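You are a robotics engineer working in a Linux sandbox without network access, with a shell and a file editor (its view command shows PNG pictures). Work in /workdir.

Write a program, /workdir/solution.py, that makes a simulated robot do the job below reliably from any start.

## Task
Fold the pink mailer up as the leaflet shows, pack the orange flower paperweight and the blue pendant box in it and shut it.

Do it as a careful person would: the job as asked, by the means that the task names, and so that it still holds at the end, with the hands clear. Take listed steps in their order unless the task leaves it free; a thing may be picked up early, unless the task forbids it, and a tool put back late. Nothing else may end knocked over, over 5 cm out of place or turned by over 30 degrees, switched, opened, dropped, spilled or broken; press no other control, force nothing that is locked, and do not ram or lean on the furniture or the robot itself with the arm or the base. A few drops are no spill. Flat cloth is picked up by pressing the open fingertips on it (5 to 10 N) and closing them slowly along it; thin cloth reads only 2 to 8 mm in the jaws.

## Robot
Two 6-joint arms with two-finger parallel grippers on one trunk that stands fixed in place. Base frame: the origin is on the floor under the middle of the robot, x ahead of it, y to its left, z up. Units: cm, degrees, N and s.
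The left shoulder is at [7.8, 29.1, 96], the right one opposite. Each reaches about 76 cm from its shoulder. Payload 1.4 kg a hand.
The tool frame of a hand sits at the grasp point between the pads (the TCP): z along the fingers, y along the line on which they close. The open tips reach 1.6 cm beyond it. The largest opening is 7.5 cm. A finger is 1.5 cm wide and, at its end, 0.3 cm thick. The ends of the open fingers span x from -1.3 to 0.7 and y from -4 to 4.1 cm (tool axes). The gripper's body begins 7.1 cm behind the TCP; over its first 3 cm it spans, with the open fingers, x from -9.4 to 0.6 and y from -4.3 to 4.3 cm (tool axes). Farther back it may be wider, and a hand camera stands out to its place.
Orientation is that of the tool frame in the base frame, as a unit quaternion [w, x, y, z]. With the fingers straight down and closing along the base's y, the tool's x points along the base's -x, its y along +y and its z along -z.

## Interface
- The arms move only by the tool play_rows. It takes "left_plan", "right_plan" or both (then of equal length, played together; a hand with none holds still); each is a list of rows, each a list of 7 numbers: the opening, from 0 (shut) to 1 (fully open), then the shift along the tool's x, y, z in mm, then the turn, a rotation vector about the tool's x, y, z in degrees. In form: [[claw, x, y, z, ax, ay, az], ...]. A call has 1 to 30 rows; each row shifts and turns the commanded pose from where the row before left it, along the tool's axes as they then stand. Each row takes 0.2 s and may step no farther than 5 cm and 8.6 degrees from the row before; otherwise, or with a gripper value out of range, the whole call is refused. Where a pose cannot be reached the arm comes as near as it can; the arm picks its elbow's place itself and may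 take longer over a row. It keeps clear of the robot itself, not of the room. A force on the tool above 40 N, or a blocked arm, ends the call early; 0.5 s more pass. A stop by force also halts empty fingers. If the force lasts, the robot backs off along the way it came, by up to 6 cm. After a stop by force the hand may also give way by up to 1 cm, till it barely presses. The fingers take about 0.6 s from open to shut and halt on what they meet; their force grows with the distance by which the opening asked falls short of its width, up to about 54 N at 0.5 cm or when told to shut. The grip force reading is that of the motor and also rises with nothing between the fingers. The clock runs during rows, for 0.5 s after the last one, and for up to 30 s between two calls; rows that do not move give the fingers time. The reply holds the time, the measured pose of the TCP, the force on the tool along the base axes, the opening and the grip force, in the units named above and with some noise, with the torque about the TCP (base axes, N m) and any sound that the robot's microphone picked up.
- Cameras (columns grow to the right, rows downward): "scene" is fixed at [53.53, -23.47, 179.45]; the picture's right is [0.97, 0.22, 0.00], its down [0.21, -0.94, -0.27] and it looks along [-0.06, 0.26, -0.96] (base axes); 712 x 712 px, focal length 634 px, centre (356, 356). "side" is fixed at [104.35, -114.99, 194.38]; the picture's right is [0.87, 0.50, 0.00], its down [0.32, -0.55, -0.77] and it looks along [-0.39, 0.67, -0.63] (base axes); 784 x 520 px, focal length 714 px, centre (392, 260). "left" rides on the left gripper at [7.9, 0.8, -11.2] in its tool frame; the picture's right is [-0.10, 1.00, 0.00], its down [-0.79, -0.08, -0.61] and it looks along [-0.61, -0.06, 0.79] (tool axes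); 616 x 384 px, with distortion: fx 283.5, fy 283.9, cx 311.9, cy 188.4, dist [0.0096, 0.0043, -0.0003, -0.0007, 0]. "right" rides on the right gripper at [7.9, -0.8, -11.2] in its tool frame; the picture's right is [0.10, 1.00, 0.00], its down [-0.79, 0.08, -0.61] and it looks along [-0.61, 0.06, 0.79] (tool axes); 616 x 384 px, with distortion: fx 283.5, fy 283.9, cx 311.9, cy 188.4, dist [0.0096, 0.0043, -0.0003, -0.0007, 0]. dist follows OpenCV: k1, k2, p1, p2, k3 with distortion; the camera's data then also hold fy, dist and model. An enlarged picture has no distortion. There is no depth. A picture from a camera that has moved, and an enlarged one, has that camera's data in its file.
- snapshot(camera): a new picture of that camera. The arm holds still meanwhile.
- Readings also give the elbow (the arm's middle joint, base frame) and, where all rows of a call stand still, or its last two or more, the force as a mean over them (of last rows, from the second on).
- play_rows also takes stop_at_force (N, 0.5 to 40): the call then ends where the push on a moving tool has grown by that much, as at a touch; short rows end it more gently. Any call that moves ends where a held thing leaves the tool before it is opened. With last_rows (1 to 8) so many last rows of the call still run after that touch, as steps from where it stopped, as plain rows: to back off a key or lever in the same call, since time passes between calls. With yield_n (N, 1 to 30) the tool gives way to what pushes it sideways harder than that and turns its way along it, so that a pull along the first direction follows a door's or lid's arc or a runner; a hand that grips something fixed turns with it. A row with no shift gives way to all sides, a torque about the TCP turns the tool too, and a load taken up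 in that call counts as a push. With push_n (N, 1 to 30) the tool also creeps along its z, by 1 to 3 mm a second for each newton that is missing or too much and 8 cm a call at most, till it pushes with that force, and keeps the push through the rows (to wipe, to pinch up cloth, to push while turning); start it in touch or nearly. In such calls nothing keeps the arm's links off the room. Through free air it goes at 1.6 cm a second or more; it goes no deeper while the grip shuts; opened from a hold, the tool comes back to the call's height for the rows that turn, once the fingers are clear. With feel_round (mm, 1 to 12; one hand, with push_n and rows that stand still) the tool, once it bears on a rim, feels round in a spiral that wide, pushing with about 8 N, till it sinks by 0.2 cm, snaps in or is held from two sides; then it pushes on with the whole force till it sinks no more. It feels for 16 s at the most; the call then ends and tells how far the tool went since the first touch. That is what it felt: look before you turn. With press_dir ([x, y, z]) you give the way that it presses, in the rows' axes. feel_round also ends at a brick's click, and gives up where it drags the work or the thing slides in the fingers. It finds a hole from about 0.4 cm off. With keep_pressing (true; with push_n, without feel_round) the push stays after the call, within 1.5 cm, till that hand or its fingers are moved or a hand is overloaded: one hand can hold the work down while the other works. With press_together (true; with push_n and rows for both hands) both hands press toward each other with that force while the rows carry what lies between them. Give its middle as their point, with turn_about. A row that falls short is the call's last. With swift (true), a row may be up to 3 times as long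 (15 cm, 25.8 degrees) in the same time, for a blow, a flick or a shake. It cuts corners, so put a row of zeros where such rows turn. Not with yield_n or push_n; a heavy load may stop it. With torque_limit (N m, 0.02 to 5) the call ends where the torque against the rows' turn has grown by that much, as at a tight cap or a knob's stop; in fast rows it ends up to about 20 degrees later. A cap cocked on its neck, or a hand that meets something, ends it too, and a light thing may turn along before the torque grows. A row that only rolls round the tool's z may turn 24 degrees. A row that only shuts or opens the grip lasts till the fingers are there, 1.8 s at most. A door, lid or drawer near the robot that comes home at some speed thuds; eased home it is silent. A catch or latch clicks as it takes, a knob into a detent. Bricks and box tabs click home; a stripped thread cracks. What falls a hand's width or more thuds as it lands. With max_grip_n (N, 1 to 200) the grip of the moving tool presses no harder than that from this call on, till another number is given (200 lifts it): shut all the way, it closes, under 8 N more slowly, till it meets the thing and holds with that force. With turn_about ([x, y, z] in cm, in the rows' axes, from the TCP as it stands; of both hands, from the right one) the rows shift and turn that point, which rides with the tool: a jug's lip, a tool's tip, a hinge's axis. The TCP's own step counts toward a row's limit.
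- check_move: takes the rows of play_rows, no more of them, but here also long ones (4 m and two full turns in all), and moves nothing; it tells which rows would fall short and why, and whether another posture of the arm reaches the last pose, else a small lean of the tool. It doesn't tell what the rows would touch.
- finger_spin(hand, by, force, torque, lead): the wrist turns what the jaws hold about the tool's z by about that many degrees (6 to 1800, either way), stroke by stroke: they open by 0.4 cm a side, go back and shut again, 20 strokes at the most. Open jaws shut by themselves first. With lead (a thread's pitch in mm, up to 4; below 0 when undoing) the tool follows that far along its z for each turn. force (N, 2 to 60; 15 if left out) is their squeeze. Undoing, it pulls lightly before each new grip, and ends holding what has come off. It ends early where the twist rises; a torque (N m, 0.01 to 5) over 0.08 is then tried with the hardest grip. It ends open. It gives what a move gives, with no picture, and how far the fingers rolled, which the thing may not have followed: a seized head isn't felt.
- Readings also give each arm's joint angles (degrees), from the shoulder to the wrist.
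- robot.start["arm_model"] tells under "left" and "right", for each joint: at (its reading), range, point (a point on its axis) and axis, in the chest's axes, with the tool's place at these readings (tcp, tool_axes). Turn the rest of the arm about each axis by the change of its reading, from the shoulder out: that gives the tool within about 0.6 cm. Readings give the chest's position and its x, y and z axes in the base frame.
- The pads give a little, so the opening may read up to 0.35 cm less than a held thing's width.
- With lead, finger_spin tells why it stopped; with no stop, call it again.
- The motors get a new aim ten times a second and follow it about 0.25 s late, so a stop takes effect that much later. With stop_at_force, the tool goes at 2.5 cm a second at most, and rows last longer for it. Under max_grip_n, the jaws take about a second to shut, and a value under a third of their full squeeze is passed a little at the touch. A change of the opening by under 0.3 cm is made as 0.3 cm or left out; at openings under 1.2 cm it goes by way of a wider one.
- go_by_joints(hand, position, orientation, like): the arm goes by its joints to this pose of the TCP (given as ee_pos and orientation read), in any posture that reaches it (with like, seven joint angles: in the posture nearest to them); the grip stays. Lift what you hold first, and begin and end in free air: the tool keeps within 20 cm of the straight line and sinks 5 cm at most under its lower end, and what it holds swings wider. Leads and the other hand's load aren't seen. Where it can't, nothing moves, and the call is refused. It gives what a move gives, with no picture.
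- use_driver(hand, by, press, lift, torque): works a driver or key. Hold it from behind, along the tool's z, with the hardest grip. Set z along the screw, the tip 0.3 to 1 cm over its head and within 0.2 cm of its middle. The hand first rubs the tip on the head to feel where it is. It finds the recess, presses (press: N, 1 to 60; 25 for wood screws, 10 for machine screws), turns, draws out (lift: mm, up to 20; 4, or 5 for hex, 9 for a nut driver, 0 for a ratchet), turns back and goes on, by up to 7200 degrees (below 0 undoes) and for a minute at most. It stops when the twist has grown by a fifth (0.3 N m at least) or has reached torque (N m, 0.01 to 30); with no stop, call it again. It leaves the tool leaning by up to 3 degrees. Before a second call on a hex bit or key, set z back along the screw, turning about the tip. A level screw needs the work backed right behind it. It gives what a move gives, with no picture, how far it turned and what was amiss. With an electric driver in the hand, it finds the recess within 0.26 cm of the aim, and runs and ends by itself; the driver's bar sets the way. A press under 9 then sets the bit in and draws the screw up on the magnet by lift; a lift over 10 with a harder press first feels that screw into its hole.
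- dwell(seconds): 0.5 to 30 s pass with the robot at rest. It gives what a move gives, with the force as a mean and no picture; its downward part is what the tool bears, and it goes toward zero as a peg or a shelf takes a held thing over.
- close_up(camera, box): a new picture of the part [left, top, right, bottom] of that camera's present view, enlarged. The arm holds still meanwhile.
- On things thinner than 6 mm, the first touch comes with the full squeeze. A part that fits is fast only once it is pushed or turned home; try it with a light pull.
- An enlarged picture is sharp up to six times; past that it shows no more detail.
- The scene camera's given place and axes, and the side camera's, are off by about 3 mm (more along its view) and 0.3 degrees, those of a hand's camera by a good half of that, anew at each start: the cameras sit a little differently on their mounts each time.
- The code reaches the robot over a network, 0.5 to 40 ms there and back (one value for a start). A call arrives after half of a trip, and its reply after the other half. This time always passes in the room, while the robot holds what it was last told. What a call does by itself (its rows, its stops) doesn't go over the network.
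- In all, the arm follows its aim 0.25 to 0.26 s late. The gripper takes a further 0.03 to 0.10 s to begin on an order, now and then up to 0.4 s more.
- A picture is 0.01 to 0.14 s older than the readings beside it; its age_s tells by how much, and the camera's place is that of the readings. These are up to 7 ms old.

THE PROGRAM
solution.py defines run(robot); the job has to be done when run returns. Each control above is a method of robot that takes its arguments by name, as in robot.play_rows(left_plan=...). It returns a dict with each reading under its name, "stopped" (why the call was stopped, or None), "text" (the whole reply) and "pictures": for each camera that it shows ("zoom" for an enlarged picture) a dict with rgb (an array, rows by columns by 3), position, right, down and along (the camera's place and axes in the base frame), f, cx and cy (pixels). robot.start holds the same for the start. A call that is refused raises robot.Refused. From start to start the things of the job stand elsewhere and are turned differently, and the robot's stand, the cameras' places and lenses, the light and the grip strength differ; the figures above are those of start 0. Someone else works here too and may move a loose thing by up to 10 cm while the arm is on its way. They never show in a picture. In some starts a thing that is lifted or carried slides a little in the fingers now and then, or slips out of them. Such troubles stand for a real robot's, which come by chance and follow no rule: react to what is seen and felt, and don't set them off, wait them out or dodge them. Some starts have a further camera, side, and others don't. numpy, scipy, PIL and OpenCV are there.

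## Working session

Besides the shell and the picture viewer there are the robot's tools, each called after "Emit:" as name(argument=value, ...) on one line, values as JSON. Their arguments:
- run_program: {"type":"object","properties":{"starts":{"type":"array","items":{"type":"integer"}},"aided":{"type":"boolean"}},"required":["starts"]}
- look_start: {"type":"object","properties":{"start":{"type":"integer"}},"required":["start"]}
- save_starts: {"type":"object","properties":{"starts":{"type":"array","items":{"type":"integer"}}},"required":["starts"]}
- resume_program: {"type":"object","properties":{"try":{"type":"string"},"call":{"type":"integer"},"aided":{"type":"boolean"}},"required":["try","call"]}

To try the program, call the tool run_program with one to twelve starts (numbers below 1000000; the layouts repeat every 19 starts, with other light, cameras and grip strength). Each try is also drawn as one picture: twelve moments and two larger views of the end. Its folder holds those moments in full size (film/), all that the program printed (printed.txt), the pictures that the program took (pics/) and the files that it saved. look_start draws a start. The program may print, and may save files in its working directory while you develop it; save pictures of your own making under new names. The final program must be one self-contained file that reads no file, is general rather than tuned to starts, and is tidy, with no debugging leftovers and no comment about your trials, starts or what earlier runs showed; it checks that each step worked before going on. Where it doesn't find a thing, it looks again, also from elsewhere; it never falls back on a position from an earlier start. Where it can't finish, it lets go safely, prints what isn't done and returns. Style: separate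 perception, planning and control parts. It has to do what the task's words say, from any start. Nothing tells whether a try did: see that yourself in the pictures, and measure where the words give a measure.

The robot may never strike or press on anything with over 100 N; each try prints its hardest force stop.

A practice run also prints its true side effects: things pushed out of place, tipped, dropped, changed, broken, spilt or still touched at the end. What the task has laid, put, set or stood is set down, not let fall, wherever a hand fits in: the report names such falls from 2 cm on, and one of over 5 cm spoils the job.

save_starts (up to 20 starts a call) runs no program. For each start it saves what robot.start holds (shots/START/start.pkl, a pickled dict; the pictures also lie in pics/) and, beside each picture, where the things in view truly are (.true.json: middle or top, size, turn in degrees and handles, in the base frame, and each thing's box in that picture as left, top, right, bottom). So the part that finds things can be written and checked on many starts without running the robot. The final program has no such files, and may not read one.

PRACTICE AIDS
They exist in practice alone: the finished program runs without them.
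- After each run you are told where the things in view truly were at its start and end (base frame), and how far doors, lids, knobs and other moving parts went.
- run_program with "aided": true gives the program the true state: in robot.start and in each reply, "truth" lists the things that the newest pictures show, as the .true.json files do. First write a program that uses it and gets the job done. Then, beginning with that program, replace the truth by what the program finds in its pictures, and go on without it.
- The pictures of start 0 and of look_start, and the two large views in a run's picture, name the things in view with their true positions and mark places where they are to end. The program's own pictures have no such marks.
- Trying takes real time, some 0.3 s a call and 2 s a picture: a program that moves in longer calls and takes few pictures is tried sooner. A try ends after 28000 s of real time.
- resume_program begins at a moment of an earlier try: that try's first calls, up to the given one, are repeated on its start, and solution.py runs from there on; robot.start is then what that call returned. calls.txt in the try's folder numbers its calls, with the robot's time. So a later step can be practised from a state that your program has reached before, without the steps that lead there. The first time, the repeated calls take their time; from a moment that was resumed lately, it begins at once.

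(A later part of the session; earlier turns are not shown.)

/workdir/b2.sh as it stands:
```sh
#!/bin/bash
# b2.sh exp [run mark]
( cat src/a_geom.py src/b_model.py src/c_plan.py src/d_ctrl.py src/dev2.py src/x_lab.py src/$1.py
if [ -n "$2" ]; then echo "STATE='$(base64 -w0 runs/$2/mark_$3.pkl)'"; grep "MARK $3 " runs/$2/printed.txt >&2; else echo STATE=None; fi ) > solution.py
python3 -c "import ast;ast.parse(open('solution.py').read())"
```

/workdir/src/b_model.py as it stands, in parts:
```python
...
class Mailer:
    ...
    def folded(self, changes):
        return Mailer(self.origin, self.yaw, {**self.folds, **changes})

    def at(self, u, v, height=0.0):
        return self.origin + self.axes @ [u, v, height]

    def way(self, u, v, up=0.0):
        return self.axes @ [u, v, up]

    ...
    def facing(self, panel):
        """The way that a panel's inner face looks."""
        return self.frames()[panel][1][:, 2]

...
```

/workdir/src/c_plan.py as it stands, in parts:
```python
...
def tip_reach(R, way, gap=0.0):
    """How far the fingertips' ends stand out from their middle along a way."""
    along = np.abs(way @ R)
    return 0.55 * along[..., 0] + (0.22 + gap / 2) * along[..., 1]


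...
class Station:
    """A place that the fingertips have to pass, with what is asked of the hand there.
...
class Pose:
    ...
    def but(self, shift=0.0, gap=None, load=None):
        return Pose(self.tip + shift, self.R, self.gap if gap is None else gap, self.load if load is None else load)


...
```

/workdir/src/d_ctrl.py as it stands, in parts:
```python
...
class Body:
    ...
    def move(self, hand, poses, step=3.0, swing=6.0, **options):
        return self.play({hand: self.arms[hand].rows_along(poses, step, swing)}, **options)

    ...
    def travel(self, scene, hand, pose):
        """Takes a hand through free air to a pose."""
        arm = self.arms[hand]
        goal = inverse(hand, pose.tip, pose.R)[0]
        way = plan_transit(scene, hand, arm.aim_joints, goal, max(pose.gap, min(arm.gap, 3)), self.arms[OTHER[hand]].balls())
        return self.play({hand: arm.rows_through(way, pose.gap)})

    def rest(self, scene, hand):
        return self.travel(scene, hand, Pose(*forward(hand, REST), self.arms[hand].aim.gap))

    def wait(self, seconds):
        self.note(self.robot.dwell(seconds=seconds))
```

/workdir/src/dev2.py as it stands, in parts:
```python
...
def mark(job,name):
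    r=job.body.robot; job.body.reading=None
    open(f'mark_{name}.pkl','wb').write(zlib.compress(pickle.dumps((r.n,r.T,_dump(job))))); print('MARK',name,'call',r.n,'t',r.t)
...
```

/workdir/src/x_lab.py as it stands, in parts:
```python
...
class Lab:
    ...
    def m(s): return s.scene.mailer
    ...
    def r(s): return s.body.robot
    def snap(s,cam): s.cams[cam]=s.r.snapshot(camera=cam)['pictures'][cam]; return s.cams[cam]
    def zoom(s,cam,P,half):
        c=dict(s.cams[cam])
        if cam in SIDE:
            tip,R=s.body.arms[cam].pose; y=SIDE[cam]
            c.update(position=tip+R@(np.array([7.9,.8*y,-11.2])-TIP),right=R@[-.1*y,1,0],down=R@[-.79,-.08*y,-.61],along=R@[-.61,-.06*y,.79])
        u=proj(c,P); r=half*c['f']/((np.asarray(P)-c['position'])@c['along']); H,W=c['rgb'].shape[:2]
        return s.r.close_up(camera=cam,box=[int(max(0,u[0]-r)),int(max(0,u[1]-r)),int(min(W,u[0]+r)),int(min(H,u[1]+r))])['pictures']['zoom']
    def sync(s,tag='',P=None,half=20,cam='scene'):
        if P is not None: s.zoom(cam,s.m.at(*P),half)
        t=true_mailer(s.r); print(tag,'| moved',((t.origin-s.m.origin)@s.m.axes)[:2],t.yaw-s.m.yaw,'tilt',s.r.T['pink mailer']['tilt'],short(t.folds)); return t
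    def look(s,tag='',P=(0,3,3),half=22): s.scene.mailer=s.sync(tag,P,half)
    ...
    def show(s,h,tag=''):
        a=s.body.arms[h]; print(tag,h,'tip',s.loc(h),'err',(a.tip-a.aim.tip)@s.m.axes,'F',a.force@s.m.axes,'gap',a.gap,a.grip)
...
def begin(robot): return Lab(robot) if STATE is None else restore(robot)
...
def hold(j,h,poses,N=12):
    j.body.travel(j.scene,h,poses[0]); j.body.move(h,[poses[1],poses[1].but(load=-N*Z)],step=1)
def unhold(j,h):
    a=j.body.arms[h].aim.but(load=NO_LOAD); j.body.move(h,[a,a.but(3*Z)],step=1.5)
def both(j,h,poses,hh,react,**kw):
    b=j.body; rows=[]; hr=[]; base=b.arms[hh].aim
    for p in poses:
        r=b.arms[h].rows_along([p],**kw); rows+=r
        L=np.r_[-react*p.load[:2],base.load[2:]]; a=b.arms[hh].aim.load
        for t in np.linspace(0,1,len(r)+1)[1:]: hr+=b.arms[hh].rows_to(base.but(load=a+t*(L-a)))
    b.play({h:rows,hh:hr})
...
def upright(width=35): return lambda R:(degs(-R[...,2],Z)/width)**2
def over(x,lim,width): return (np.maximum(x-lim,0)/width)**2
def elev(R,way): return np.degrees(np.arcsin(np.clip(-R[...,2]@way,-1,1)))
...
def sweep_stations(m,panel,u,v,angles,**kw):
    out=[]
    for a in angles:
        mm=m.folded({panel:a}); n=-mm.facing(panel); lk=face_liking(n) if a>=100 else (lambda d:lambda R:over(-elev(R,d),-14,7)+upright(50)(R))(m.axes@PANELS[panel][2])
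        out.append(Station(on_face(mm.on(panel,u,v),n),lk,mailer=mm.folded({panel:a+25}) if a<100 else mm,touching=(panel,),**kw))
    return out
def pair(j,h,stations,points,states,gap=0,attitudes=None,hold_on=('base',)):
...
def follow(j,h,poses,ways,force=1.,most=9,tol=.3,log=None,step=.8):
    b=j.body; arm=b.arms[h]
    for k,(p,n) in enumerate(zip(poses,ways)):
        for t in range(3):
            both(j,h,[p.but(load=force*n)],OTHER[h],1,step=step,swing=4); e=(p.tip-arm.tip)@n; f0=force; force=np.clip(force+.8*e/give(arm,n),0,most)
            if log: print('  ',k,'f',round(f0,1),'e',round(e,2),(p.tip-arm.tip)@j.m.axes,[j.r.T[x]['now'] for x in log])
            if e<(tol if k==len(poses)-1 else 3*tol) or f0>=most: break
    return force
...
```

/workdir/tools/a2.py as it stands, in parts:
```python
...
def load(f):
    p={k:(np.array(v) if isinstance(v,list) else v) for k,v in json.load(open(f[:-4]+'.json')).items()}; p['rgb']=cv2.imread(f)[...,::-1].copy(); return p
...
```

```bash
cd /workdir && cat src/dev2.py src/x_lab.py src/e19.py src/e20.py
```

```text
import base64, zlib, pickle, sys, io
np.set_printoptions(precision=2,suppress=True,linewidth=200)
class Counted:
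    def __init__(s,robot,n=0,T=None): s.robot=robot; s.n=n; s.start=robot.start; s.Refused=robot.Refused; s.T=T or {}; s.take(robot.start); s.t=0
    def take(s,r):
        for t in r.get('truth',[]): s.T[t['name'].replace('pink mailer ','')]=t
        s.t=r.get('time_s',0)
    def __getattr__(s,name):
        def call(**kw):
            s.n+=1; r=getattr(s.robot,name)(**kw); s.take(r)
            if name in('play_rows','dwell','go_by_joints'):
                ex=[l[:200] for l in r['text'].split('\n') if not l.startswith(('left_','right_','chest','time_s','left joints','right joints','stops so far'))]
                if ex: print('TEXT',s.n,ex)
            return r
        return call
class Pk(pickle.Pickler):
    def persistent_id(s,o): return 'robot' if isinstance(o,Counted) else None
    def reducer_override(s,o):
        if isinstance(o,np.ndarray) and o.size>30000: return np.zeros,(o.shape,o.dtype)
        if type(o).__name__ in globals() and type(o) is globals()[type(o).__name__] and hasattr(o,'__dict__') and type(o).__module__==Pk.__module__: return getattr,(Ref(type(o).__name__),'obj'),o.__dict__
        return NotImplemented
class Ref:
    def __init__(s,n): s.n=n
def _dump(o):
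    class P(Pk):
        def persistent_id(s,o): return 'robot' if isinstance(o,Counted) else ('new',o.n) if isinstance(o,Ref) else None
    f=io.BytesIO(); P(f).dump(o); return f.getvalue()
def _load(data,robot):
    class H: pass
    class U(pickle.Unpickler):
        def persistent_load(s,k):
            if k=='robot': return robot
            h=H(); h.obj=object.__new__(globals()[k[1]]); return h
    return U(io.BytesIO(data)).load()
def mark(job,name):
    r=job.body.robot; job.body.reading=None
    open(f'mark_{name}.pkl','wb').write(zlib.compress(pickle.dumps((r.n,r.T,_dump(job))))); print('MARK',name,'call',r.n,'t',r.t)
def restore(robot):
    n,T,d=pickle.loads(zlib.decompress(base64.b64decode(STATE))); return _load(d,Counted(robot,n,T))
def true_mailer(r):
    m=r.T['pink mailer']; return Mailer(m['centre'],m['yaw'],{k:t['now'] for k,t in r.T.items() if 'now' in t})
SHORT=lambda k:''.join(w[0].upper() for w in k.split())
def short(f): return ' '.join(f'{SHORT(k)}={v:.0f}' for k,v in f.items() if abs(v)>.9)

def proj(p,P):
    d=np.asarray(P,float)-p['position']; z=d@p['along']
    return np.stack([p['cx']+p['f']*(d@p['right'])/z,p['cy']+p.get('fy',p['f'])*(d@p['down'])/z],-1)
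def undist(p):
    if 'dist' not in p: return p
    K=np.array([[p['f'],0,p['cx']],[0,p['fy'],p['cy']],[0,0,1]])
    return {**{k:v for k,v in p.items() if k!='dist'},'rgb':cv2.undistort(p['rgb'],K,np.array(p['dist']))}
def pinkness(rgb):
    f=rgb.astype(np.float32)+2; return (f[...,0]-f[...,1])/f[...,0]-np.maximum(0,f[...,1]-f[...,2])/f[...,0]*1.5
def moved(p,x,c):
    R=rot_exp(x[3:]); return {**p,'position':c+x[:3]+R@(p['position']-c),**{k:R@p[k] for k in ('right','down','along')}}
def flat_samples():
    S=20; m=np.zeros((45*S,45*S),np.uint8)
    for n,P in PANELS.items(): cv2.fillPoly(m,[np.round((P[3][:,:2]+[22,15])*S).astype(np.int32)],1)
    pts=[];nr=[]
    for n,P in PANELS.items():
        P=P[3][:,:2]
        for a,b in zip(P,np.roll(P,-1,0)):
            L=np.linalg.norm(b-a); k=max(1,int(L/.4)); d=(b-a)/L; nn=np.array([d[1],-d[0]])
            for t in (np.arange(k)+.5)/k:
                x=a+t*(b-a)
                if not any(m[tuple(np.round((x+nn*e+[22,15])*S).astype(int)[::-1])] for e in (.15,.4,.8)): pts.append([*x,.3]); nr.append([*nn,0])
    return np.array(pts),np.array(nr)
def fit_flat(p,Mp,MR,c,x0=None):
    p=undist(p); pts,nr=flat_samples(); P=Mp+pts@MR.T; N=nr@MR.T
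    pk=cv2.GaussianBlur(pinkness(p['rgb']),(0,0),.8); lum=p['rgb'].max(-1).astype(np.float32); H,W=pk.shape
    x=np.zeros(6) if x0 is None else x0.copy()
    for L in (30,30,20,12,8,5,4,4):
        q=moved(p,x,c); Pz=P
        uv=proj(q,Pz); n=proj(q,Pz+N*.05)-uv; tt=proj(q,Pz+np.cross(N,[0,0,1])*.05)-uv; n2=tt[:,::-1]*[1,-1]; n=n2*np.sign((n2*n).sum(1))[:,None]; n/=np.linalg.norm(n,axis=1)[:,None]
        t=np.arange(-L-3,L+3.1,.5); S=(uv[:,None]+t[None,:,None]*n[:,None]).astype(np.float32)
        a=cv2.remap(pk,S[...,0],S[...,1],1,borderValue=np.nan); l=cv2.remap(lum,S[...,0],S[...,1],1)
        g=np.nan_to_num(a[:,4:-8]-a[:,8:-4])*((l[:,12:]>.6*l[:,:-12])&(a[:,:-12]>.15)&(a[:,12:]<.13))
        k=g.argmax(1); ok=(g.max(1)>.06)&((Pz-q['position'])@q['along']>3); d=t[k+6]
        J=np.stack([((proj(moved(p,x+np.eye(6)[i]*.01,c),Pz)-uv)*n).sum(1)/.01 for i in range(6)],1)[ok]; r=d[ok]; dx=np.zeros(6)
        for _ in range(8):
            w=1/(1+((r-J@dx)/max(.7,L/5))**2); Wp=np.diag([1,1,1,.1,.1,.1])
            dx=np.linalg.solve(J.T@(J*w[:,None])+Wp,J.T@(w*r)-Wp@x)
        x+=dx
    return x,ok.sum(),np.median(np.abs(r-J@dx))
def degs(a,b): return np.degrees(np.arccos(np.clip((a*b).sum(-1),-1,1)))
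def lean_cost(way,width): return lambda R:(degs(-R[...,2],unit(way))/width)**2
class Lab:
    def __init__(s,robot):
        s.body=Body(Counted(robot)); s.cams={k:v for k,v in robot.start['pictures'].items()}; s.scene=Scene(true_mailer(s.body.robot),{})
    @property
    def m(s): return s.scene.mailer
    @property
    def r(s): return s.body.robot
    def snap(s,cam): s.cams[cam]=s.r.snapshot(camera=cam)['pictures'][cam]; return s.cams[cam]
    def zoom(s,cam,P,half):
        c=dict(s.cams[cam])
        if cam in SIDE:
            tip,R=s.body.arms[cam].pose; y=SIDE[cam]
            c.update(position=tip+R@(np.array([7.9,.8*y,-11.2])-TIP),right=R@[-.1*y,1,0],down=R@[-.79,-.08*y,-.61],along=R@[-.61,-.06*y,.79])
        u=proj(c,P); r=half*c['f']/((np.asarray(P)-c['position'])@c['along']); H,W=c['rgb'].shape[:2]
        return s.r.close_up(camera=cam,box=[int(max(0,u[0]-r)),int(max(0,u[1]-r)),int(min(W,u[0]+r)),int(min(H,u[1]+r))])['pictures']['zoom']
    def sync(s,tag='',P=None,half=20,cam='scene'):
        if P is not None: s.zoom(cam,s.m.at(*P),half)
        t=true_mailer(s.r); print(tag,'| moved',((t.origin-s.m.origin)@s.m.axes)[:2],t.yaw-s.m.yaw,'tilt',s.r.T['pink mailer']['tilt'],short(t.folds)); return t
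    def look(s,tag='',P=(0,3,3),half=22): s.scene.mailer=s.sync(tag,P,half)
    def loc(s,h): return (s.body.arms[h].tip-s.m.origin)@s.m.axes
    def show(s,h,tag=''):
        a=s.body.arms[h]; print(tag,h,'tip',s.loc(h),'err',(a.tip-a.aim.tip)@s.m.axes,'F',a.force@s.m.axes,'gap',a.gap,a.grip)
    def descr(s,poses):
        out=[]
        for p in poses:
            f=-p.R[:,2]@s.m.axes; x=p.R[:,0]@s.m.axes; out.append(f'{degs(f,Z):.0f}@{np.degrees(np.arctan2(f[1],f[0])):.0f}/x{np.degrees(np.arctan2(x[1],x[0])):.0f}')
        return ' '.join(out)
    def plan(s,h,stations,**kw):
        c,poses,balls=Course(s.scene,h,stations,**kw).best(s.body.arms[OTHER[h]].balls(),s.body.arms[h].aim_joints); print('plan',h,round(c,1),s.descr(poses)); assert c<60; return poses
    def calib(s,h):
        A=[];y=[]; arm=s.body.arms[h]; m=s.m; home=unit((np.array([6,30*SIDE[h],0])-m.origin)*[1,1,0]); lat=np.cross(Z,home)
        for P,way,x in (((-SIDE[h]*6,2,7),Z+.3*home,home),((0,0,7),Z+.4*home+.5*lat,home-lat),((0,5,7),Z+.4*home-.5*lat,home+lat)):
            p=s.plan(h,[Station(m.at(*P),lambda R:lean_cost(way,15)(R)+(degs(R[...,0],unit(x))/40)**2)])[0]
            s.body.travel(s.scene,h,p); s.body.move(h,[p,p]); c=s.snap(h); tip=arm.read_pose[0]
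            x,n,e=fit_flat(c,m.origin,m.axes,tip); J=jacobian(h,arm.read_joints); W=np.array([1,1,1,.2,.2,.2]); A.append(J*W[:,None]); y.append(x*W)
        A=np.vstack(A);y=np.concatenate(y); q=arm.aim_joints-arm.offset; arm.offset=np.linalg.solve(A.T@A+1e-4*np.eye(6),A.T@y); print('calib',h,arm.offset,np.abs(y-A@arm.offset).max())
        arm.aim=Pose(*forward(h,q+arm.offset),arm.aim.gap)
    def drag(s,h,uv,xy,yaw,N=6,gap=7):
        m=s.m; goal=Mailer(xy,yaw,m.folds); k=np.linspace(0,1,4); ms=[Mailer(m.origin+t*(goal.origin-m.origin),m.yaw+t*(yaw-m.yaw),m.folds) for t in k]
        A=np.array([turn(Z,a)@turn(Y,t)@FINGERS_DOWN for a in range(0,360,15) for t in range(-40,41,10)]); cost=np.abs(degs(-A[...,2],Z))/30
        for mm in ms:
            R=mm.axes@A; q,sp=inverse(h,mm.at(*uv,.3),R); cost=cost+tightness((sp-7)/5)+tightness(s.scene.clearance(arm_balls(h,q,gap),mm,('base',),s.body.arms[OTHER[h]].balls()))
        a=A[cost.argmin()]; print('drag',cost.min()); P=[Pose(mm.at(*uv,.3)+Z*tip_reach(mm.axes@a,Z),mm.axes@a,gap,-N*Z) for mm in ms]
        s.body.travel(s.scene,h,P[0].but(3*Z,load=NO_LOAD)); s.body.move(h,[P[0].but(load=NO_LOAD),P[0]],step=1); s.body.move(h,P[1:],step=1,swing=3)
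        s.body.move(h,[P[-1].but(load=NO_LOAD),P[-1].but(4*Z,load=NO_LOAD)],step=1.5); s.scene.mailer=goal
def begin(robot): return Lab(robot) if STATE is None else restore(robot)
def hold_plan(j,h,points,other,gap=0,touching=('base',)):
    best=None
    for k,P in enumerate(points):
        st=[Station(lambda R,z=z:P+Z*(z+tip_reach(R,Z,gap))[...,None],lambda R:(degs(-R[...,2],Z)/35)**2+(np.abs(R[...,2,1])*gap*3)**2,gap,touching=touching,steady=9) for z in (2.5,0)]
        c=Course(j.scene,h,st).best(other,j.body.arms[h].aim_joints)
        if best is None or c[0]+.3*k<best[0]: best=(c[0]+.3*k,*c[1:])
    print('hold',h,round(best[0],1),j.descr(best[1]),(best[1][1].tip-j.m.origin)@j.m.axes); return best[1]
def hold(j,h,poses,N=12):
    j.body.travel(j.scene,h,poses[0]); j.body.move(h,[poses[1],poses[1].but(load=-N*Z)],step=1)
def unhold(j,h):
    a=j.body.arms[h].aim.but(load=NO_LOAD); j.body.move(h,[a,a.but(3*Z)],step=1.5)
def both(j,h,poses,hh,react,**kw):
    b=j.body; rows=[]; hr=[]; base=b.arms[hh].aim
    for p in poses:
        r=b.arms[h].rows_along([p],**kw); rows+=r
        L=np.r_[-react*p.load[:2],base.load[2:]]; a=b.arms[hh].aim.load
        for t in np.linspace(0,1,len(r)+1)[1:]: hr+=b.arms[hh].rows_to(base.but(load=a+t*(L-a)))
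    b.play({h:rows,hh:hr})
ANY=lambda R:np.zeros(len(R))
def upright(width=35): return lambda R:(degs(-R[...,2],Z)/width)**2
def over(x,lim,width): return (np.maximum(x-lim,0)/width)**2
def elev(R,way): return np.degrees(np.arcsin(np.clip(-R[...,2]@way,-1,1)))
def lift_attitudes(d,tilts=(4,8),turns=(0,)):
    ax=np.cross(d,Z); return np.array([turn(Z,w)@turn(ax,-t)@np.c_[x,np.cross(-Z,x),-Z] for t in tilts for w in turns for x in (ax,-ax)])
def face_liking(n,least=12):
    return lambda R:over(-elev(R,n),-least,10)+upright(50)(R)
def on_face(P,n,off=0): return lambda R:P+n*(CARD/2+off+tip_reach(R,n))[...,None]
def sweep_stations(m,panel,u,v,angles,**kw):
    out=[]
    for a in angles:
        mm=m.folded({panel:a}); n=-mm.facing(panel); lk=face_liking(n) if a>=100 else (lambda d:lambda R:over(-elev(R,d),-14,7)+upright(50)(R))(m.axes@PANELS[panel][2])
        out.append(Station(on_face(mm.on(panel,u,v),n),lk,mailer=mm.folded({panel:a+25}) if a<100 else mm,touching=(panel,),**kw))
    return out
def pair(j,h,stations,points,states,gap=0,attitudes=None,hold_on=('base',)):
    b=j.body; hh=OTHER[h]; work=Course(j.scene,h,stations,attitudes); _,_,free=work.best(); best=None
    for k,P in enumerate(points):
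        lk=lambda R:upright(38)(R)+(np.abs(R[...,2,1])*gap*3)**2
        st=[Station(on_face(P+2.5*Z,Z),lk,gap,touching=hold_on)]+[Station(on_face(P,Z),lambda R:lk(R)*.3,gap,mailer=mm,touching=hold_on,steady=30) for mm in states]
        holder=Course(j.scene,hh,st); c,hp,hb=holder.best(free[::max(1,len(free)//4)],b.arms[hh].aim_joints)
        c2,wp,wb=work.best(hb[1],b.arms[h].aim_joints); c,hp,hb=holder.best(wb,b.arms[hh].aim_joints)
        if best is None or c+c2+.5*k<best[0]: best=(c+c2+.5*k,c,c2,hp,wp)
    assert best[0]<45,best[:3]
    print('pair',h,np.round(best[:3],1),'hold',(best[3][1].tip-j.m.origin)@j.m.axes,j.descr(best[3][:1]),'work',j.descr(best[4])); return best[3],best[4]
def fnote(j,h,E,d,panel,t):
    a=j.body.arms[h]; tip,R=a.pose; e=tip+R[:,1]*np.sign(R[:,1]@d)*a.gap/2-E; print('  ',t,'finger',round(e@d,2),round(e[2],2),'gap',a.gap,a.grip,'F',round(a.force@d,1),a.force[2],'ang',j.r.T[panel]['now'])
def lift_stations(m,panel,u,v,gap=5,tilt=10):
    d=m.axes@PANELS[panel][2]; E=m.on(panel,u,v)*[1,1,0]+TABLE*Z; A=lift_attitudes(d,(tilt,)); n=lambda R:R[...,1]*np.sign(R[...,1]@d)[...,None]
    low=lambda x,z:lambda R:E+d*x+Z*(z+.25*sin(tilt))-n(R)*gap/2
    return [Station(low(x,z),ANY,gap,touching=(panel,),steady=30,attitudes=A) for x,z in((1.2,2),(0,0),(-1,4))]
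def do_lift(j,h,wp,panel,u,v,r,top=54,G=4,ff=6,da=3,log=False):
    b=j.body; hh=OTHER[h]; arm=b.arms[h]; m=j.m; d=m.axes@PANELS[panel][2]; low=wp[1]; N=lambda t:fnote(j,h,true_mailer(j.r).folded({panel:0}).on(panel,u,v)*[1,1,0]+TABLE*Z,d,panel,t)
    b.travel(j.scene,h,wp[0]); b.move(h,[low.but(.8*d+.3*Z),low.but(.8*d-.4*Z)],step=.5); low=low.but(Z*(arm.tip-low.tip)[2]); N('down')
    b.move(h,[low.but(.8*d+.1*Z),low.but(.05*Z,load=-1.5*d)],step=.3); N('edge')
    both(j,h,[low.but(load=-ff*k*d-2*k*Z) for k in(.5,.75,1)],hh,1); N('ff')
    low=low.but(gap=0 if G else None); b.move(h,[low.but(load=-ff*d-2.5*Z)]*3,max_grip_n=G or 200); N('shut')
    arc=lambda a:low.but(r*((cos(a)-1)*d+sin(a)*Z),load=-np.interp(a,[25,55],[ff,2])*(d+.5*sin(a)*Z)+Z*min(1,a/4-1))
    A=np.arange(da,top+1,da)
    for part in (np.array_split(A,6) if log else [A]): both(j,h,[arc(a) for a in part],hh,1); N(part[-1])
    a=arm.aim.but(gap=7,load=NO_LOAD); both(j,h,[a],hh,1); b.move(h,[a,a.but(d),a.but(3*Z+1.5*d)],max_grip_n=200)
def give(arm,way):
    q=arm.aim_joints; J=jacobian(arm.hand,q)[:3]; t=J.T@np.degrees(way)/100
    return way@J@np.degrees(t/JOINT_STIFFNESS)
def follow(j,h,poses,ways,force=1.,most=9,tol=.3,log=None,step=.8):
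    b=j.body; arm=b.arms[h]
    for k,(p,n) in enumerate(zip(poses,ways)):
        for t in range(3):
            both(j,h,[p.but(load=force*n)],OTHER[h],1,step=step,swing=4); e=(p.tip-arm.tip)@n; f0=force; force=np.clip(force+.8*e/give(arm,n),0,most)
            if log: print('  ',k,'f',round(f0,1),'e',round(e,2),(p.tip-arm.tip)@j.m.axes,[j.r.T[x]['now'] for x in log])
            if e<(tol if k==len(poses)-1 else 3*tol) or f0>=most: break
    return force
def wedge_stations(m,wall,s,angles=(30,60,90,120,145,164),u=6.5):
    sv=1 if wall=='back wall' else -1; ear=('right ' if s>0 else 'left ')+wall.split()[0]+' ear'; d=m.way(s,0); T=(wall,ear); v=sv*8.2
    lk=lambda R:over(-elev(R,d),-47,5)+(R[:,:,0]@d/.4)**2+(R[:,2,0]/.25)**2
    low=lambda uu,z:lambda R:m.at(s*uu,v)+Z*(z+tip_reach(R,Z))[:,None]
    out=[Station(low(14.6,2),lk,touching=T),Station(low(14.2,.15),lk,touching=T,steady=30),Station(low(9,.15),lk,mailer=m.folded({ear:60}),touching=T,steady=30)]
    for a in angles:
        mm=m.folded({wall:a,ear:10 if a>100 else 45}); n=-mm.facing(wall)
        lk2=(lambda R,a=a:over(-elev(R,d),-(45 if a<45 else 30),6)+over(elev(R,m.way(0,-sv)),0,8)) if a<75 else face_liking(n,10)
        out.append(Station(on_face(mm.on(wall,s*u,sv*(8.6 if a<45 else 9.3)),n),lk2,mailer=mm,touching=T+(('lid',ear.split()[0]+' lid wing') if sv>0 else ())))
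    return out
def release(j,h,up=3): unhold(j,h)
def grip_attitudes(n,spread=60,slack=(0,)):
    a=unit(np.cross(n,Z)); dn=np.cross(a,n); dn=dn*-np.sign(dn[2]); out=[]
    for e in slack:
        for phi in range(-spread,spread+1,10):
            z=dn*cos(phi)+a*sin(phi)
            for y in(n,-n): out.append(turn(a,e)@np.c_[np.cross(y,z),y,z])
    return np.array(out)
def shift_by_wall(j,h,xy,yaw):
    b=j.body; m=j.m; p='front wall'; ms=[Mailer(m.origin+t*(np.r_[xy,TABLE]-m.origin),m.yaw+t*(yaw-m.yaw),m.folds) for t in np.linspace(0,1,4)]; best=None
    for u in(-3,3):
        g=lambda mm:mm.on(p,u,-8.3); T=(p,)
        st=[Station(g(m)+4.5*Z,upright(),3,touching=T),Station(g(m),ANY,3,touching=T,steady=30)]+[Station(g(mm),ANY,.3,mm,T,steady=30,turned=turn(Z,mm.yaw-m.yaw)) for mm in ms[1:]]
        c=Course(j.scene,h,st,grip_attitudes(m.facing(p))).best(b.arms[OTHER[h]].balls(),b.arms[h].aim_joints); best=c if best is None or c[0]<best[0] else best
    P=best[1]; print('shift',round(best[0],1),j.descr(P)); b.travel(j.scene,h,P[0]); b.move(h,[P[1]]); b.move(h,[P[1].but(gap=0)]*3,max_grip_n=20); j.show(h,'grip')
    b.move(h,[q.but(gap=0) for q in P[2:]],step=2,swing=5); b.move(h,[P[-1].but(gap=3)]*3+[P[-1].but(4.5*Z,gap=3)]); j.scene.mailer=ms[-1]
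def run(robot):
    j=begin(robot); b=j.body; j.snap('scene'); m=j.m.folded({'left front ear':0}); j.scene.mailer=m; h='left'; hh='right'; p='front wall'; ear='left front ear'; d=m.way(0,-1); u=0
    A=(25,45,70,90,100,115,130,150,164); lk=lambda R:over(-elev(R,d),-38,5)+upright(60)(R)+(R[:,:,0]@d/.4)**2
    w=[Station(lambda R,v=v,z=z:m.at(u,v)+Z*(z+tip_reach(R,Z))[:,None],lk,touching=(p,)) for v,z in((-12,3),(-11.5,.15),(-9.8,.15))]+sweep_stations(m,p,u,-9.3,A); w[3].liking=lk
    hp,wp=pair(j,h,w,[m.at(u,v,.15) for u,v in((1,2.5),(3,2.5),(3,4))],[m,m.folded({p:164})]); hold(j,hh,hp,16)
    b.travel(j.scene,h,wp[0]); b.move(h,wp[1:3],step=.5); j.show(h); j.zoom(h,m.at(-4,-6,1),8)
    follow(j,h,wp[3:],[m.folded({p:a}).facing(p) for a in A],force=3,most=11,log=[p,ear]); j.sync('bent'); j.zoom(h,m.at(-8,-4,1),6)
    both(j,h,[wp[9],wp[8],wp[6],wp[6].but(2*m.way(0,-1)+3*Z)],hh,1,step=1.5); unhold(j,hh); j.look('F'); b.rest(j.scene,h); b.rest(j.scene,hh); j.look('F'); mark(j,'F')
def run(robot):
    j=begin(robot); b=j.body; j.snap('scene'); m=j.m.folded({'left front ear':0}); j.scene.mailer=m; h='left'; hh='right'; p='front wall'; ear='left front ear'; d=m.way(0,-1); u=0
    A=(40,70,90,104)
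    w=sweep_stations(m,p,u,-9.3,A)
    hp,wp=pair(j,h,w,[m.at(u,v,.15) for u,v in((1,2.5),(3,2.5),(3,4))],[m,m.folded({p:100})]); hold(j,hh,hp,18)
    b.travel(j.scene,h,wp[0].but(m.way(0,-3.5,2))); b.move(h,[wp[0].but(m.way(0,-2,-.5))]); j.zoom('scene',m.at(-4,-6,1),8)
    for T in (10,30,60,120):
        follow(j,h,wp[1:],[m.folded({p:a}).facing(p) for a in A[1:]],force=4,most=6); a=j.r.T[p]['now']
        for k in range(max(1,T//30)): b.wait(min(T,30))
        a2=j.r.T[p]['now']; both(j,h,[wp[1],wp[0].but(d)],hh,1); r=j.r.T[p]['now']; b.wait(5); print(T,a,a2,'rest',r,j.r.T[p]['now']); j.sync()
    unhold(j,hh); b.rest(j.scene,h); b.rest(j.scene,hh); j.look('F'); mark(j,'F')
```

View /workdir/pics/leaf.png

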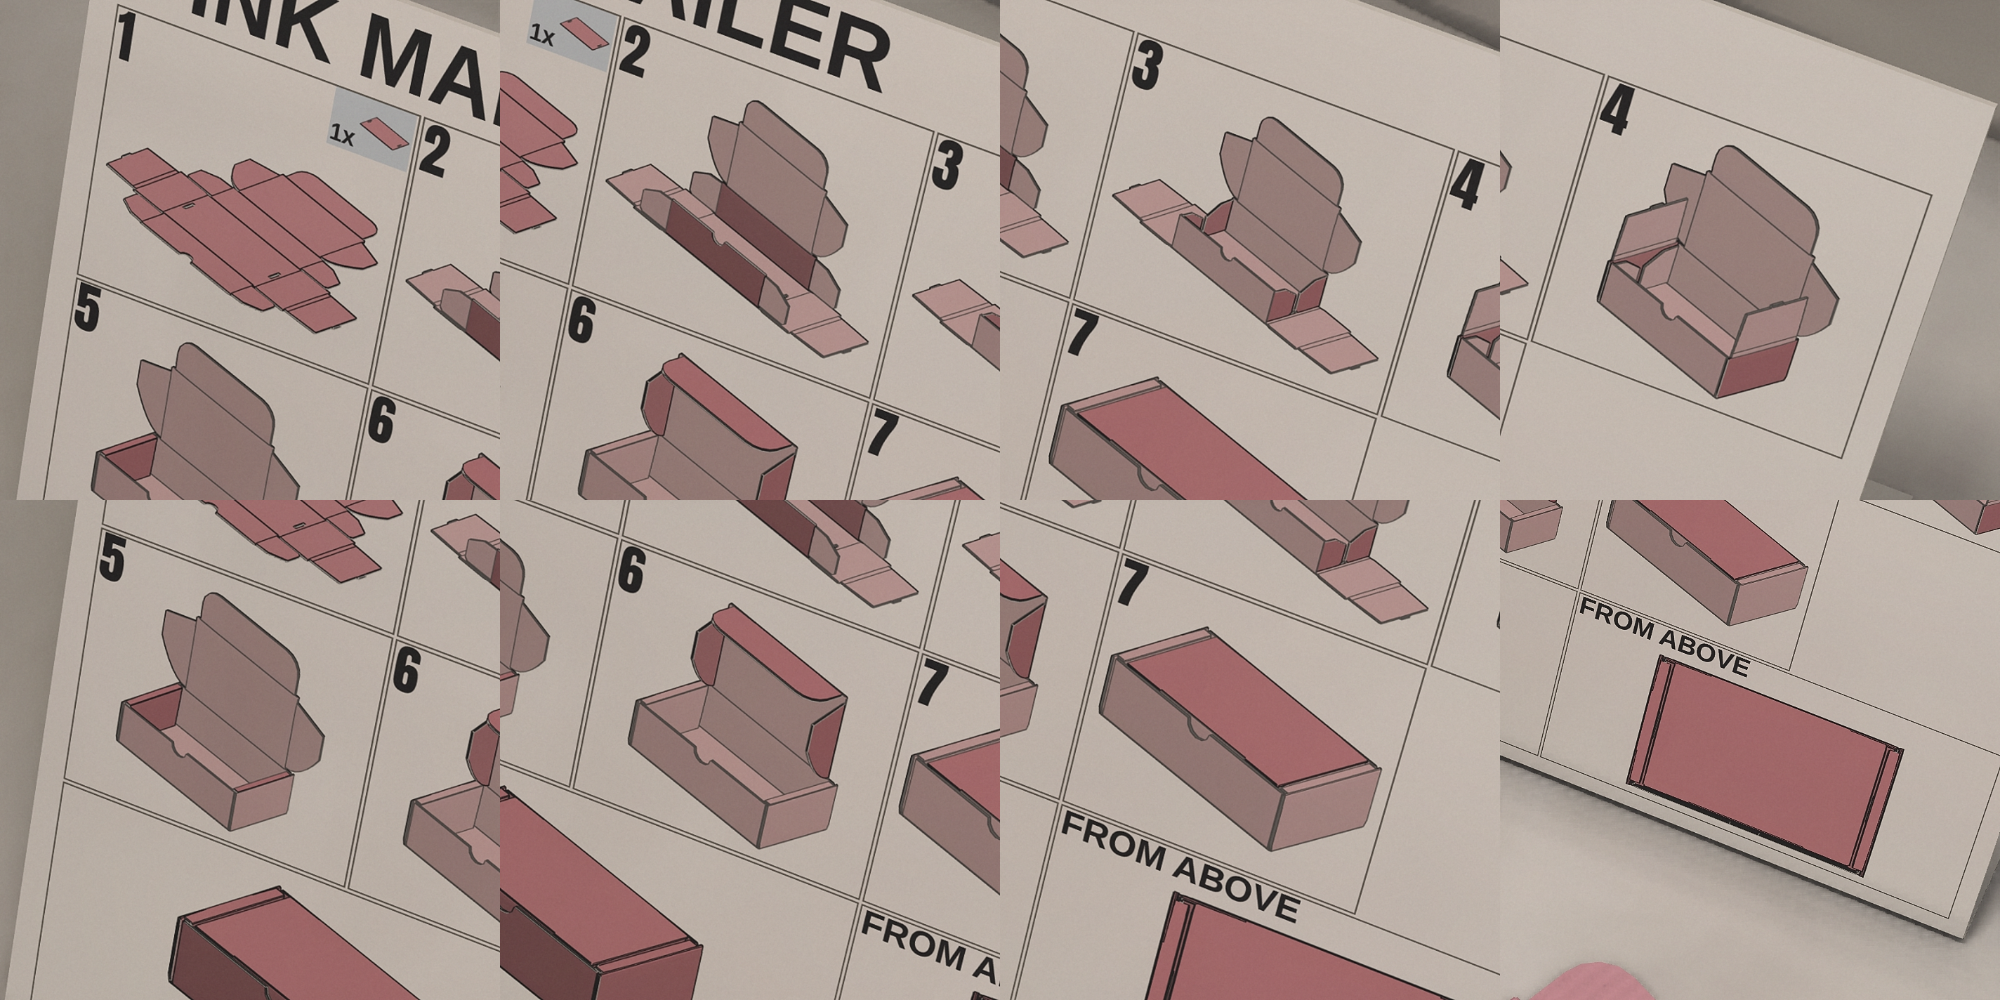

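View /workdir/pics/flat.png

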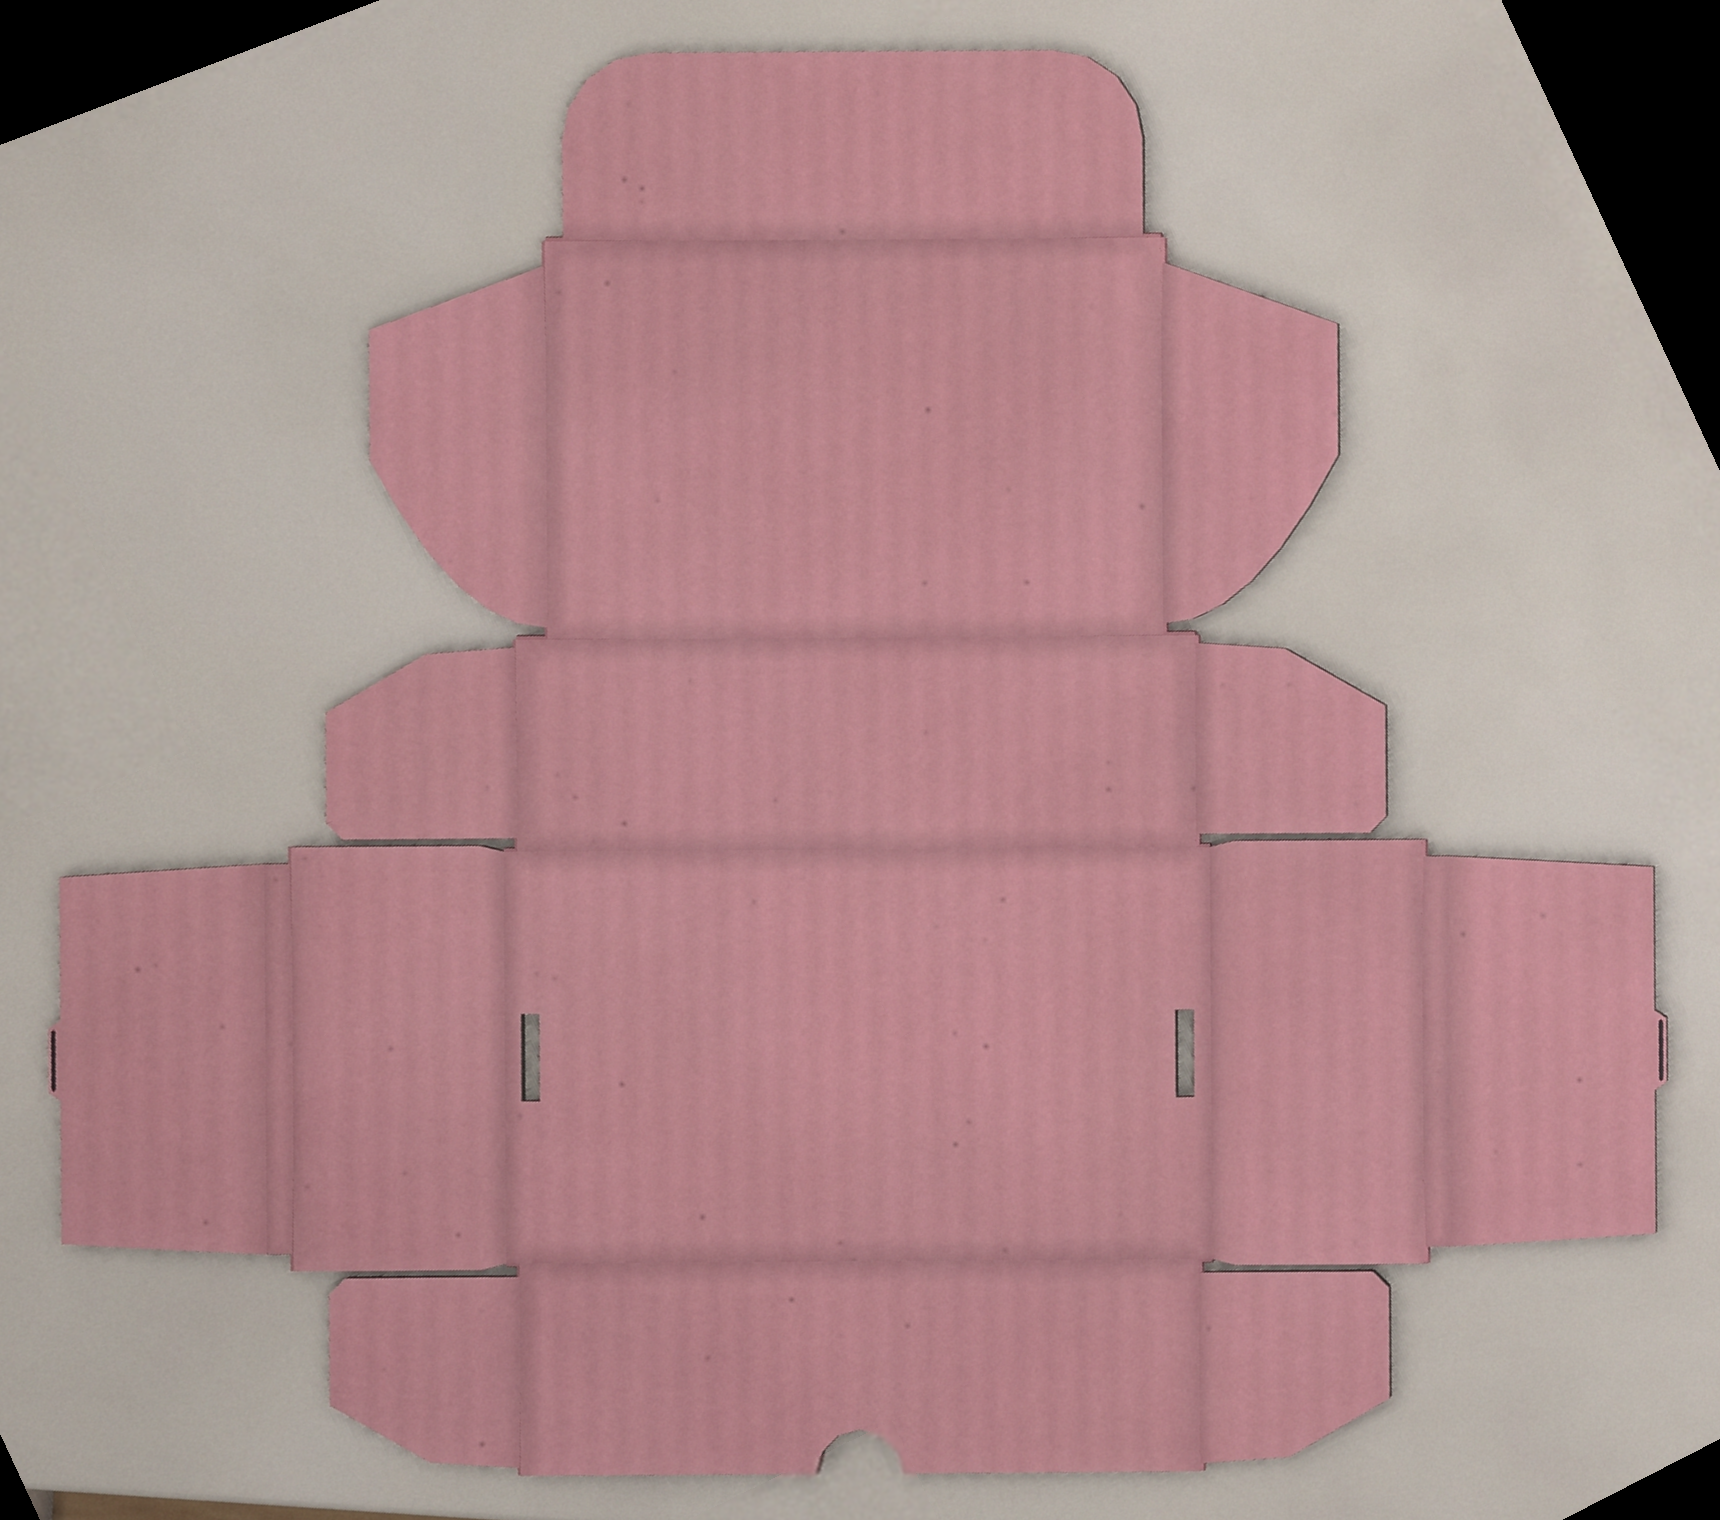

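```bash
cd /workdir && cat > src/e21.py <<'EOF'
def run(robot):
    j=begin(robot); b=j.body; j.snap('scene'); m=j.m.folded({'left front ear':0}); j.scene.mailer=m; h='left'; hh='right'; p='front wall'; ear='left front ear'; d=m.way(0,-1); u=0
    A=(45,70,90,100); lk=lambda R:over(-elev(R,d),-38,5)+upright(60)(R)+(R[:,:,0]@d/.4)**2
    w=[Station(lambda R,v=v,z=z:m.at(u,v)+Z*(z+tip_reach(R,Z))[:,None],lk,touching=(p,)) for v,z in((-13,4),(-12,1.5),(-9.8,1.5))]+sweep_stations(m,p,u,-9.3,A); w[3].liking=lk
    hp,wp=pair(j,h,w,[m.at(u,v,.15) for u,v in((1,1.5),(3,1.5),(3,3))],[m,m.folded({p:100})]); hold(j,hh,hp,18)
    b.travel(j.scene,h,wp[0]); b.move(h,wp[1:3],step=1); j.show(h); j.zoom('scene',m.at(-4,-6,1),8)
    for T in (10,30,60,120):
        follow(j,h,wp[3:],[m.folded({p:a}).facing(p) for a in A],force=4,most=6); j.zoom('scene',m.at(-4,-6,1),8); a=j.r.T[p]['now']
        for k in range(max(1,T//30)): b.wait(min(T,30))
        a2=j.r.T[p]['now']; both(j,h,[wp[4],wp[3].but(d),wp[2]],hh,1); r=j.r.T[p]['now']; b.wait(5); print(T,a,a2,'rest',r,j.r.T[p]['now']); j.sync()
    b.move(h,[wp[1],wp[0]]); unhold(j,hh); b.rest(j.scene,h); b.rest(j.scene,hh); j.look('F'); mark(j,'F')
EOF
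./b2.sh e21 033_start9 F; python3 - <<'EOF'
import json,glob
t=json.load(open(glob.glob('/workdir/shots/9/pics/*scene.true.json')[0]))
for x in (t if isinstance(t,list) else t['things'])[:40]: print(x)
EOF
```

```text
{'name': 'pink mailer', 'centre': [41.8, 21.4, 74.1], 'size': [17.6, 10.3, 0.3], 'yaw': -86.0, 'tilt': 0, 'foot_top_z': [74.0, 74.3], 'box': [309, 230, 417, 354]}
{'name': 'orange flower paperweight', 'centre': [52.8, -17.4, 76.2], 'size': [4.4, 4.4, 2.2], 'yaw': -56.0, 'tilt': 0, 'foot_top_z': [75.1, 77.3], 'box': [284, 534, 316, 567]}
{'name': 'pink mailer inside', 'top': [42.2, 21.4, 74.3], 'size': [13.2, 7.6], 'yaw': -86.0}
{'name': 'blue pendant box', 'centre': [61.5, -11.5, 76.1], 'size': [5.0, 7.0, 2.0], 'yaw': -51.0, 'tilt': 0, 'foot_top_z': [75.1, 77.1], 'box': [347, 521, 403, 567]}
{'name': 'pink mailer front wall', 'centre': [34.1, 20.8, 74.1], 'moves': 'turns', 'axis': [-0.07, 1.0, 0.0], 'pivot': [36.7, 21.0, 74.1], 'now': 0.0, 'shut_open': [90.0, 0.0], 'box': [279, 230, 356, 325]}
{'name': 'pink mailer left front ear', 'centre': [33.4, 31.5, 74.1], 'handles': [[33.7, 33.2, 74.1]], 'moves': 'turns', 'axis': [1.0, 0.07, 0.0], 'pivot': [33.4, 29.2, 74.1], 'now': -0.0, 'shut_open': [90.0, 0.0], 'box': [351, 207, 366, 231]}
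{'name': 'pink mailer right front ear', 'centre': [35.0, 10.1, 74.1], 'handles': [[35.5, 8.4, 74.1]], 'moves': 'turns', 'axis': [-1.0, -0.07, 0.0], 'pivot': [34.6, 12.3, 74.1], 'now': -0.0, 'shut_open': [90.0, 0.0], 'box': [275, 312, 309, 350]}
{'name': 'pink mailer left outer wall', 'centre': [41.0, 32.8, 74.1], 'moves': 'turns', 'axis': [1.0, 0.07, 0.0], 'pivot': [41.2, 30.2, 74.1], 'now': -0.0, 'shut_open': [90.0, 0.0], 'box': [357, 202, 431, 255]}
{'name': 'pink mailer right outer wall', 'centre': [42.7, 9.9, 74.1], 'moves': 'turns', 'axis': [-1.0, -0.07, 0.0], 'pivot': [42.5, 12.5, 74.1], 'now': -0.0, 'shut_open': [90.0, 0.0], 'box': [294, 327, 371, 385]}
{'name': 'pink mailer left wall top', 'centre': [40.8, 35.8, 74.1], 'moves': 'turns', 'axis': [1.0, 0.07, 0.0], 'pivot': [40.8, 35.4, 74.1], 'now': -0.0, 'shut_open': [90.0, 0.0], 'box': [373, 202, 430, 226]}
{'name': 'pink mailer back wall', 'centre': [49.6, 21.9, 74.1], 'moves': 'turns', 'axis': [0.07, -1.0, 0.0], 'pivot': [47.0, 21.7, 74.1], 'now': -0.0, 'shut_open': [90.0, 0.0], 'box': [372, 257, 448, 366]}
{'name': 'pink mailer left inner wall', 'centre': [40.6, 38.7, 74.1], 'handles': [[40.4, 40.5, 74.1]], 'moves': 'turns', 'axis': [1.0, 0.07, 0.0], 'pivot': [40.8, 36.1, 74.1], 'now': -0.0, 'shut_open': [90.0, 0.0], 'box': [388, 182, 441, 222]}
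{'name': 'pink mailer right wall top', 'centre': [42.9, 6.9, 74.1], 'moves': 'turns', 'axis': [-1.0, -0.07, 0.0], 'pivot': [42.9, 7.3, 74.1], 'now': -0.0, 'shut_open': [90.0, 0.0], 'box': [295, 358, 355, 387]}
{'name': 'pink mailer left back ear', 'centre': [48.7, 32.6, 74.1], 'handles': [[48.2, 34.3, 74.1]], 'moves': 'turns', 'axis': [1.0, 0.07, 0.0], 'pivot': [49.1, 30.4, 74.1], 'now': 0.0, 'shut_open': [90.0, 0.0], 'box': [418, 233, 451, 269]}
{'name': 'pink mailer right back ear', 'centre': [50.3, 11.2, 74.1], 'handles': [[50.0, 9.5, 74.1]], 'moves': 'turns', 'axis': [-1.0, -0.07, 0.0], 'pivot': [50.3, 13.5, 74.1], 'now': 0.0, 'shut_open': [90.0, 0.0], 'box': [362, 352, 402, 389]}
{'name': 'pink mailer right inner wall', 'centre': [43.1, 4.0, 74.1], 'handles': [[43.3, 2.2, 74.1]], 'moves': 'turns', 'axis': [-1.0, -0.07, 0.0], 'pivot': [42.9, 6.6, 74.1], 'now': -0.0, 'shut_open': [90.0, 0.0], 'box': [281, 361, 353, 417]}MARK F call 137 t 0
```

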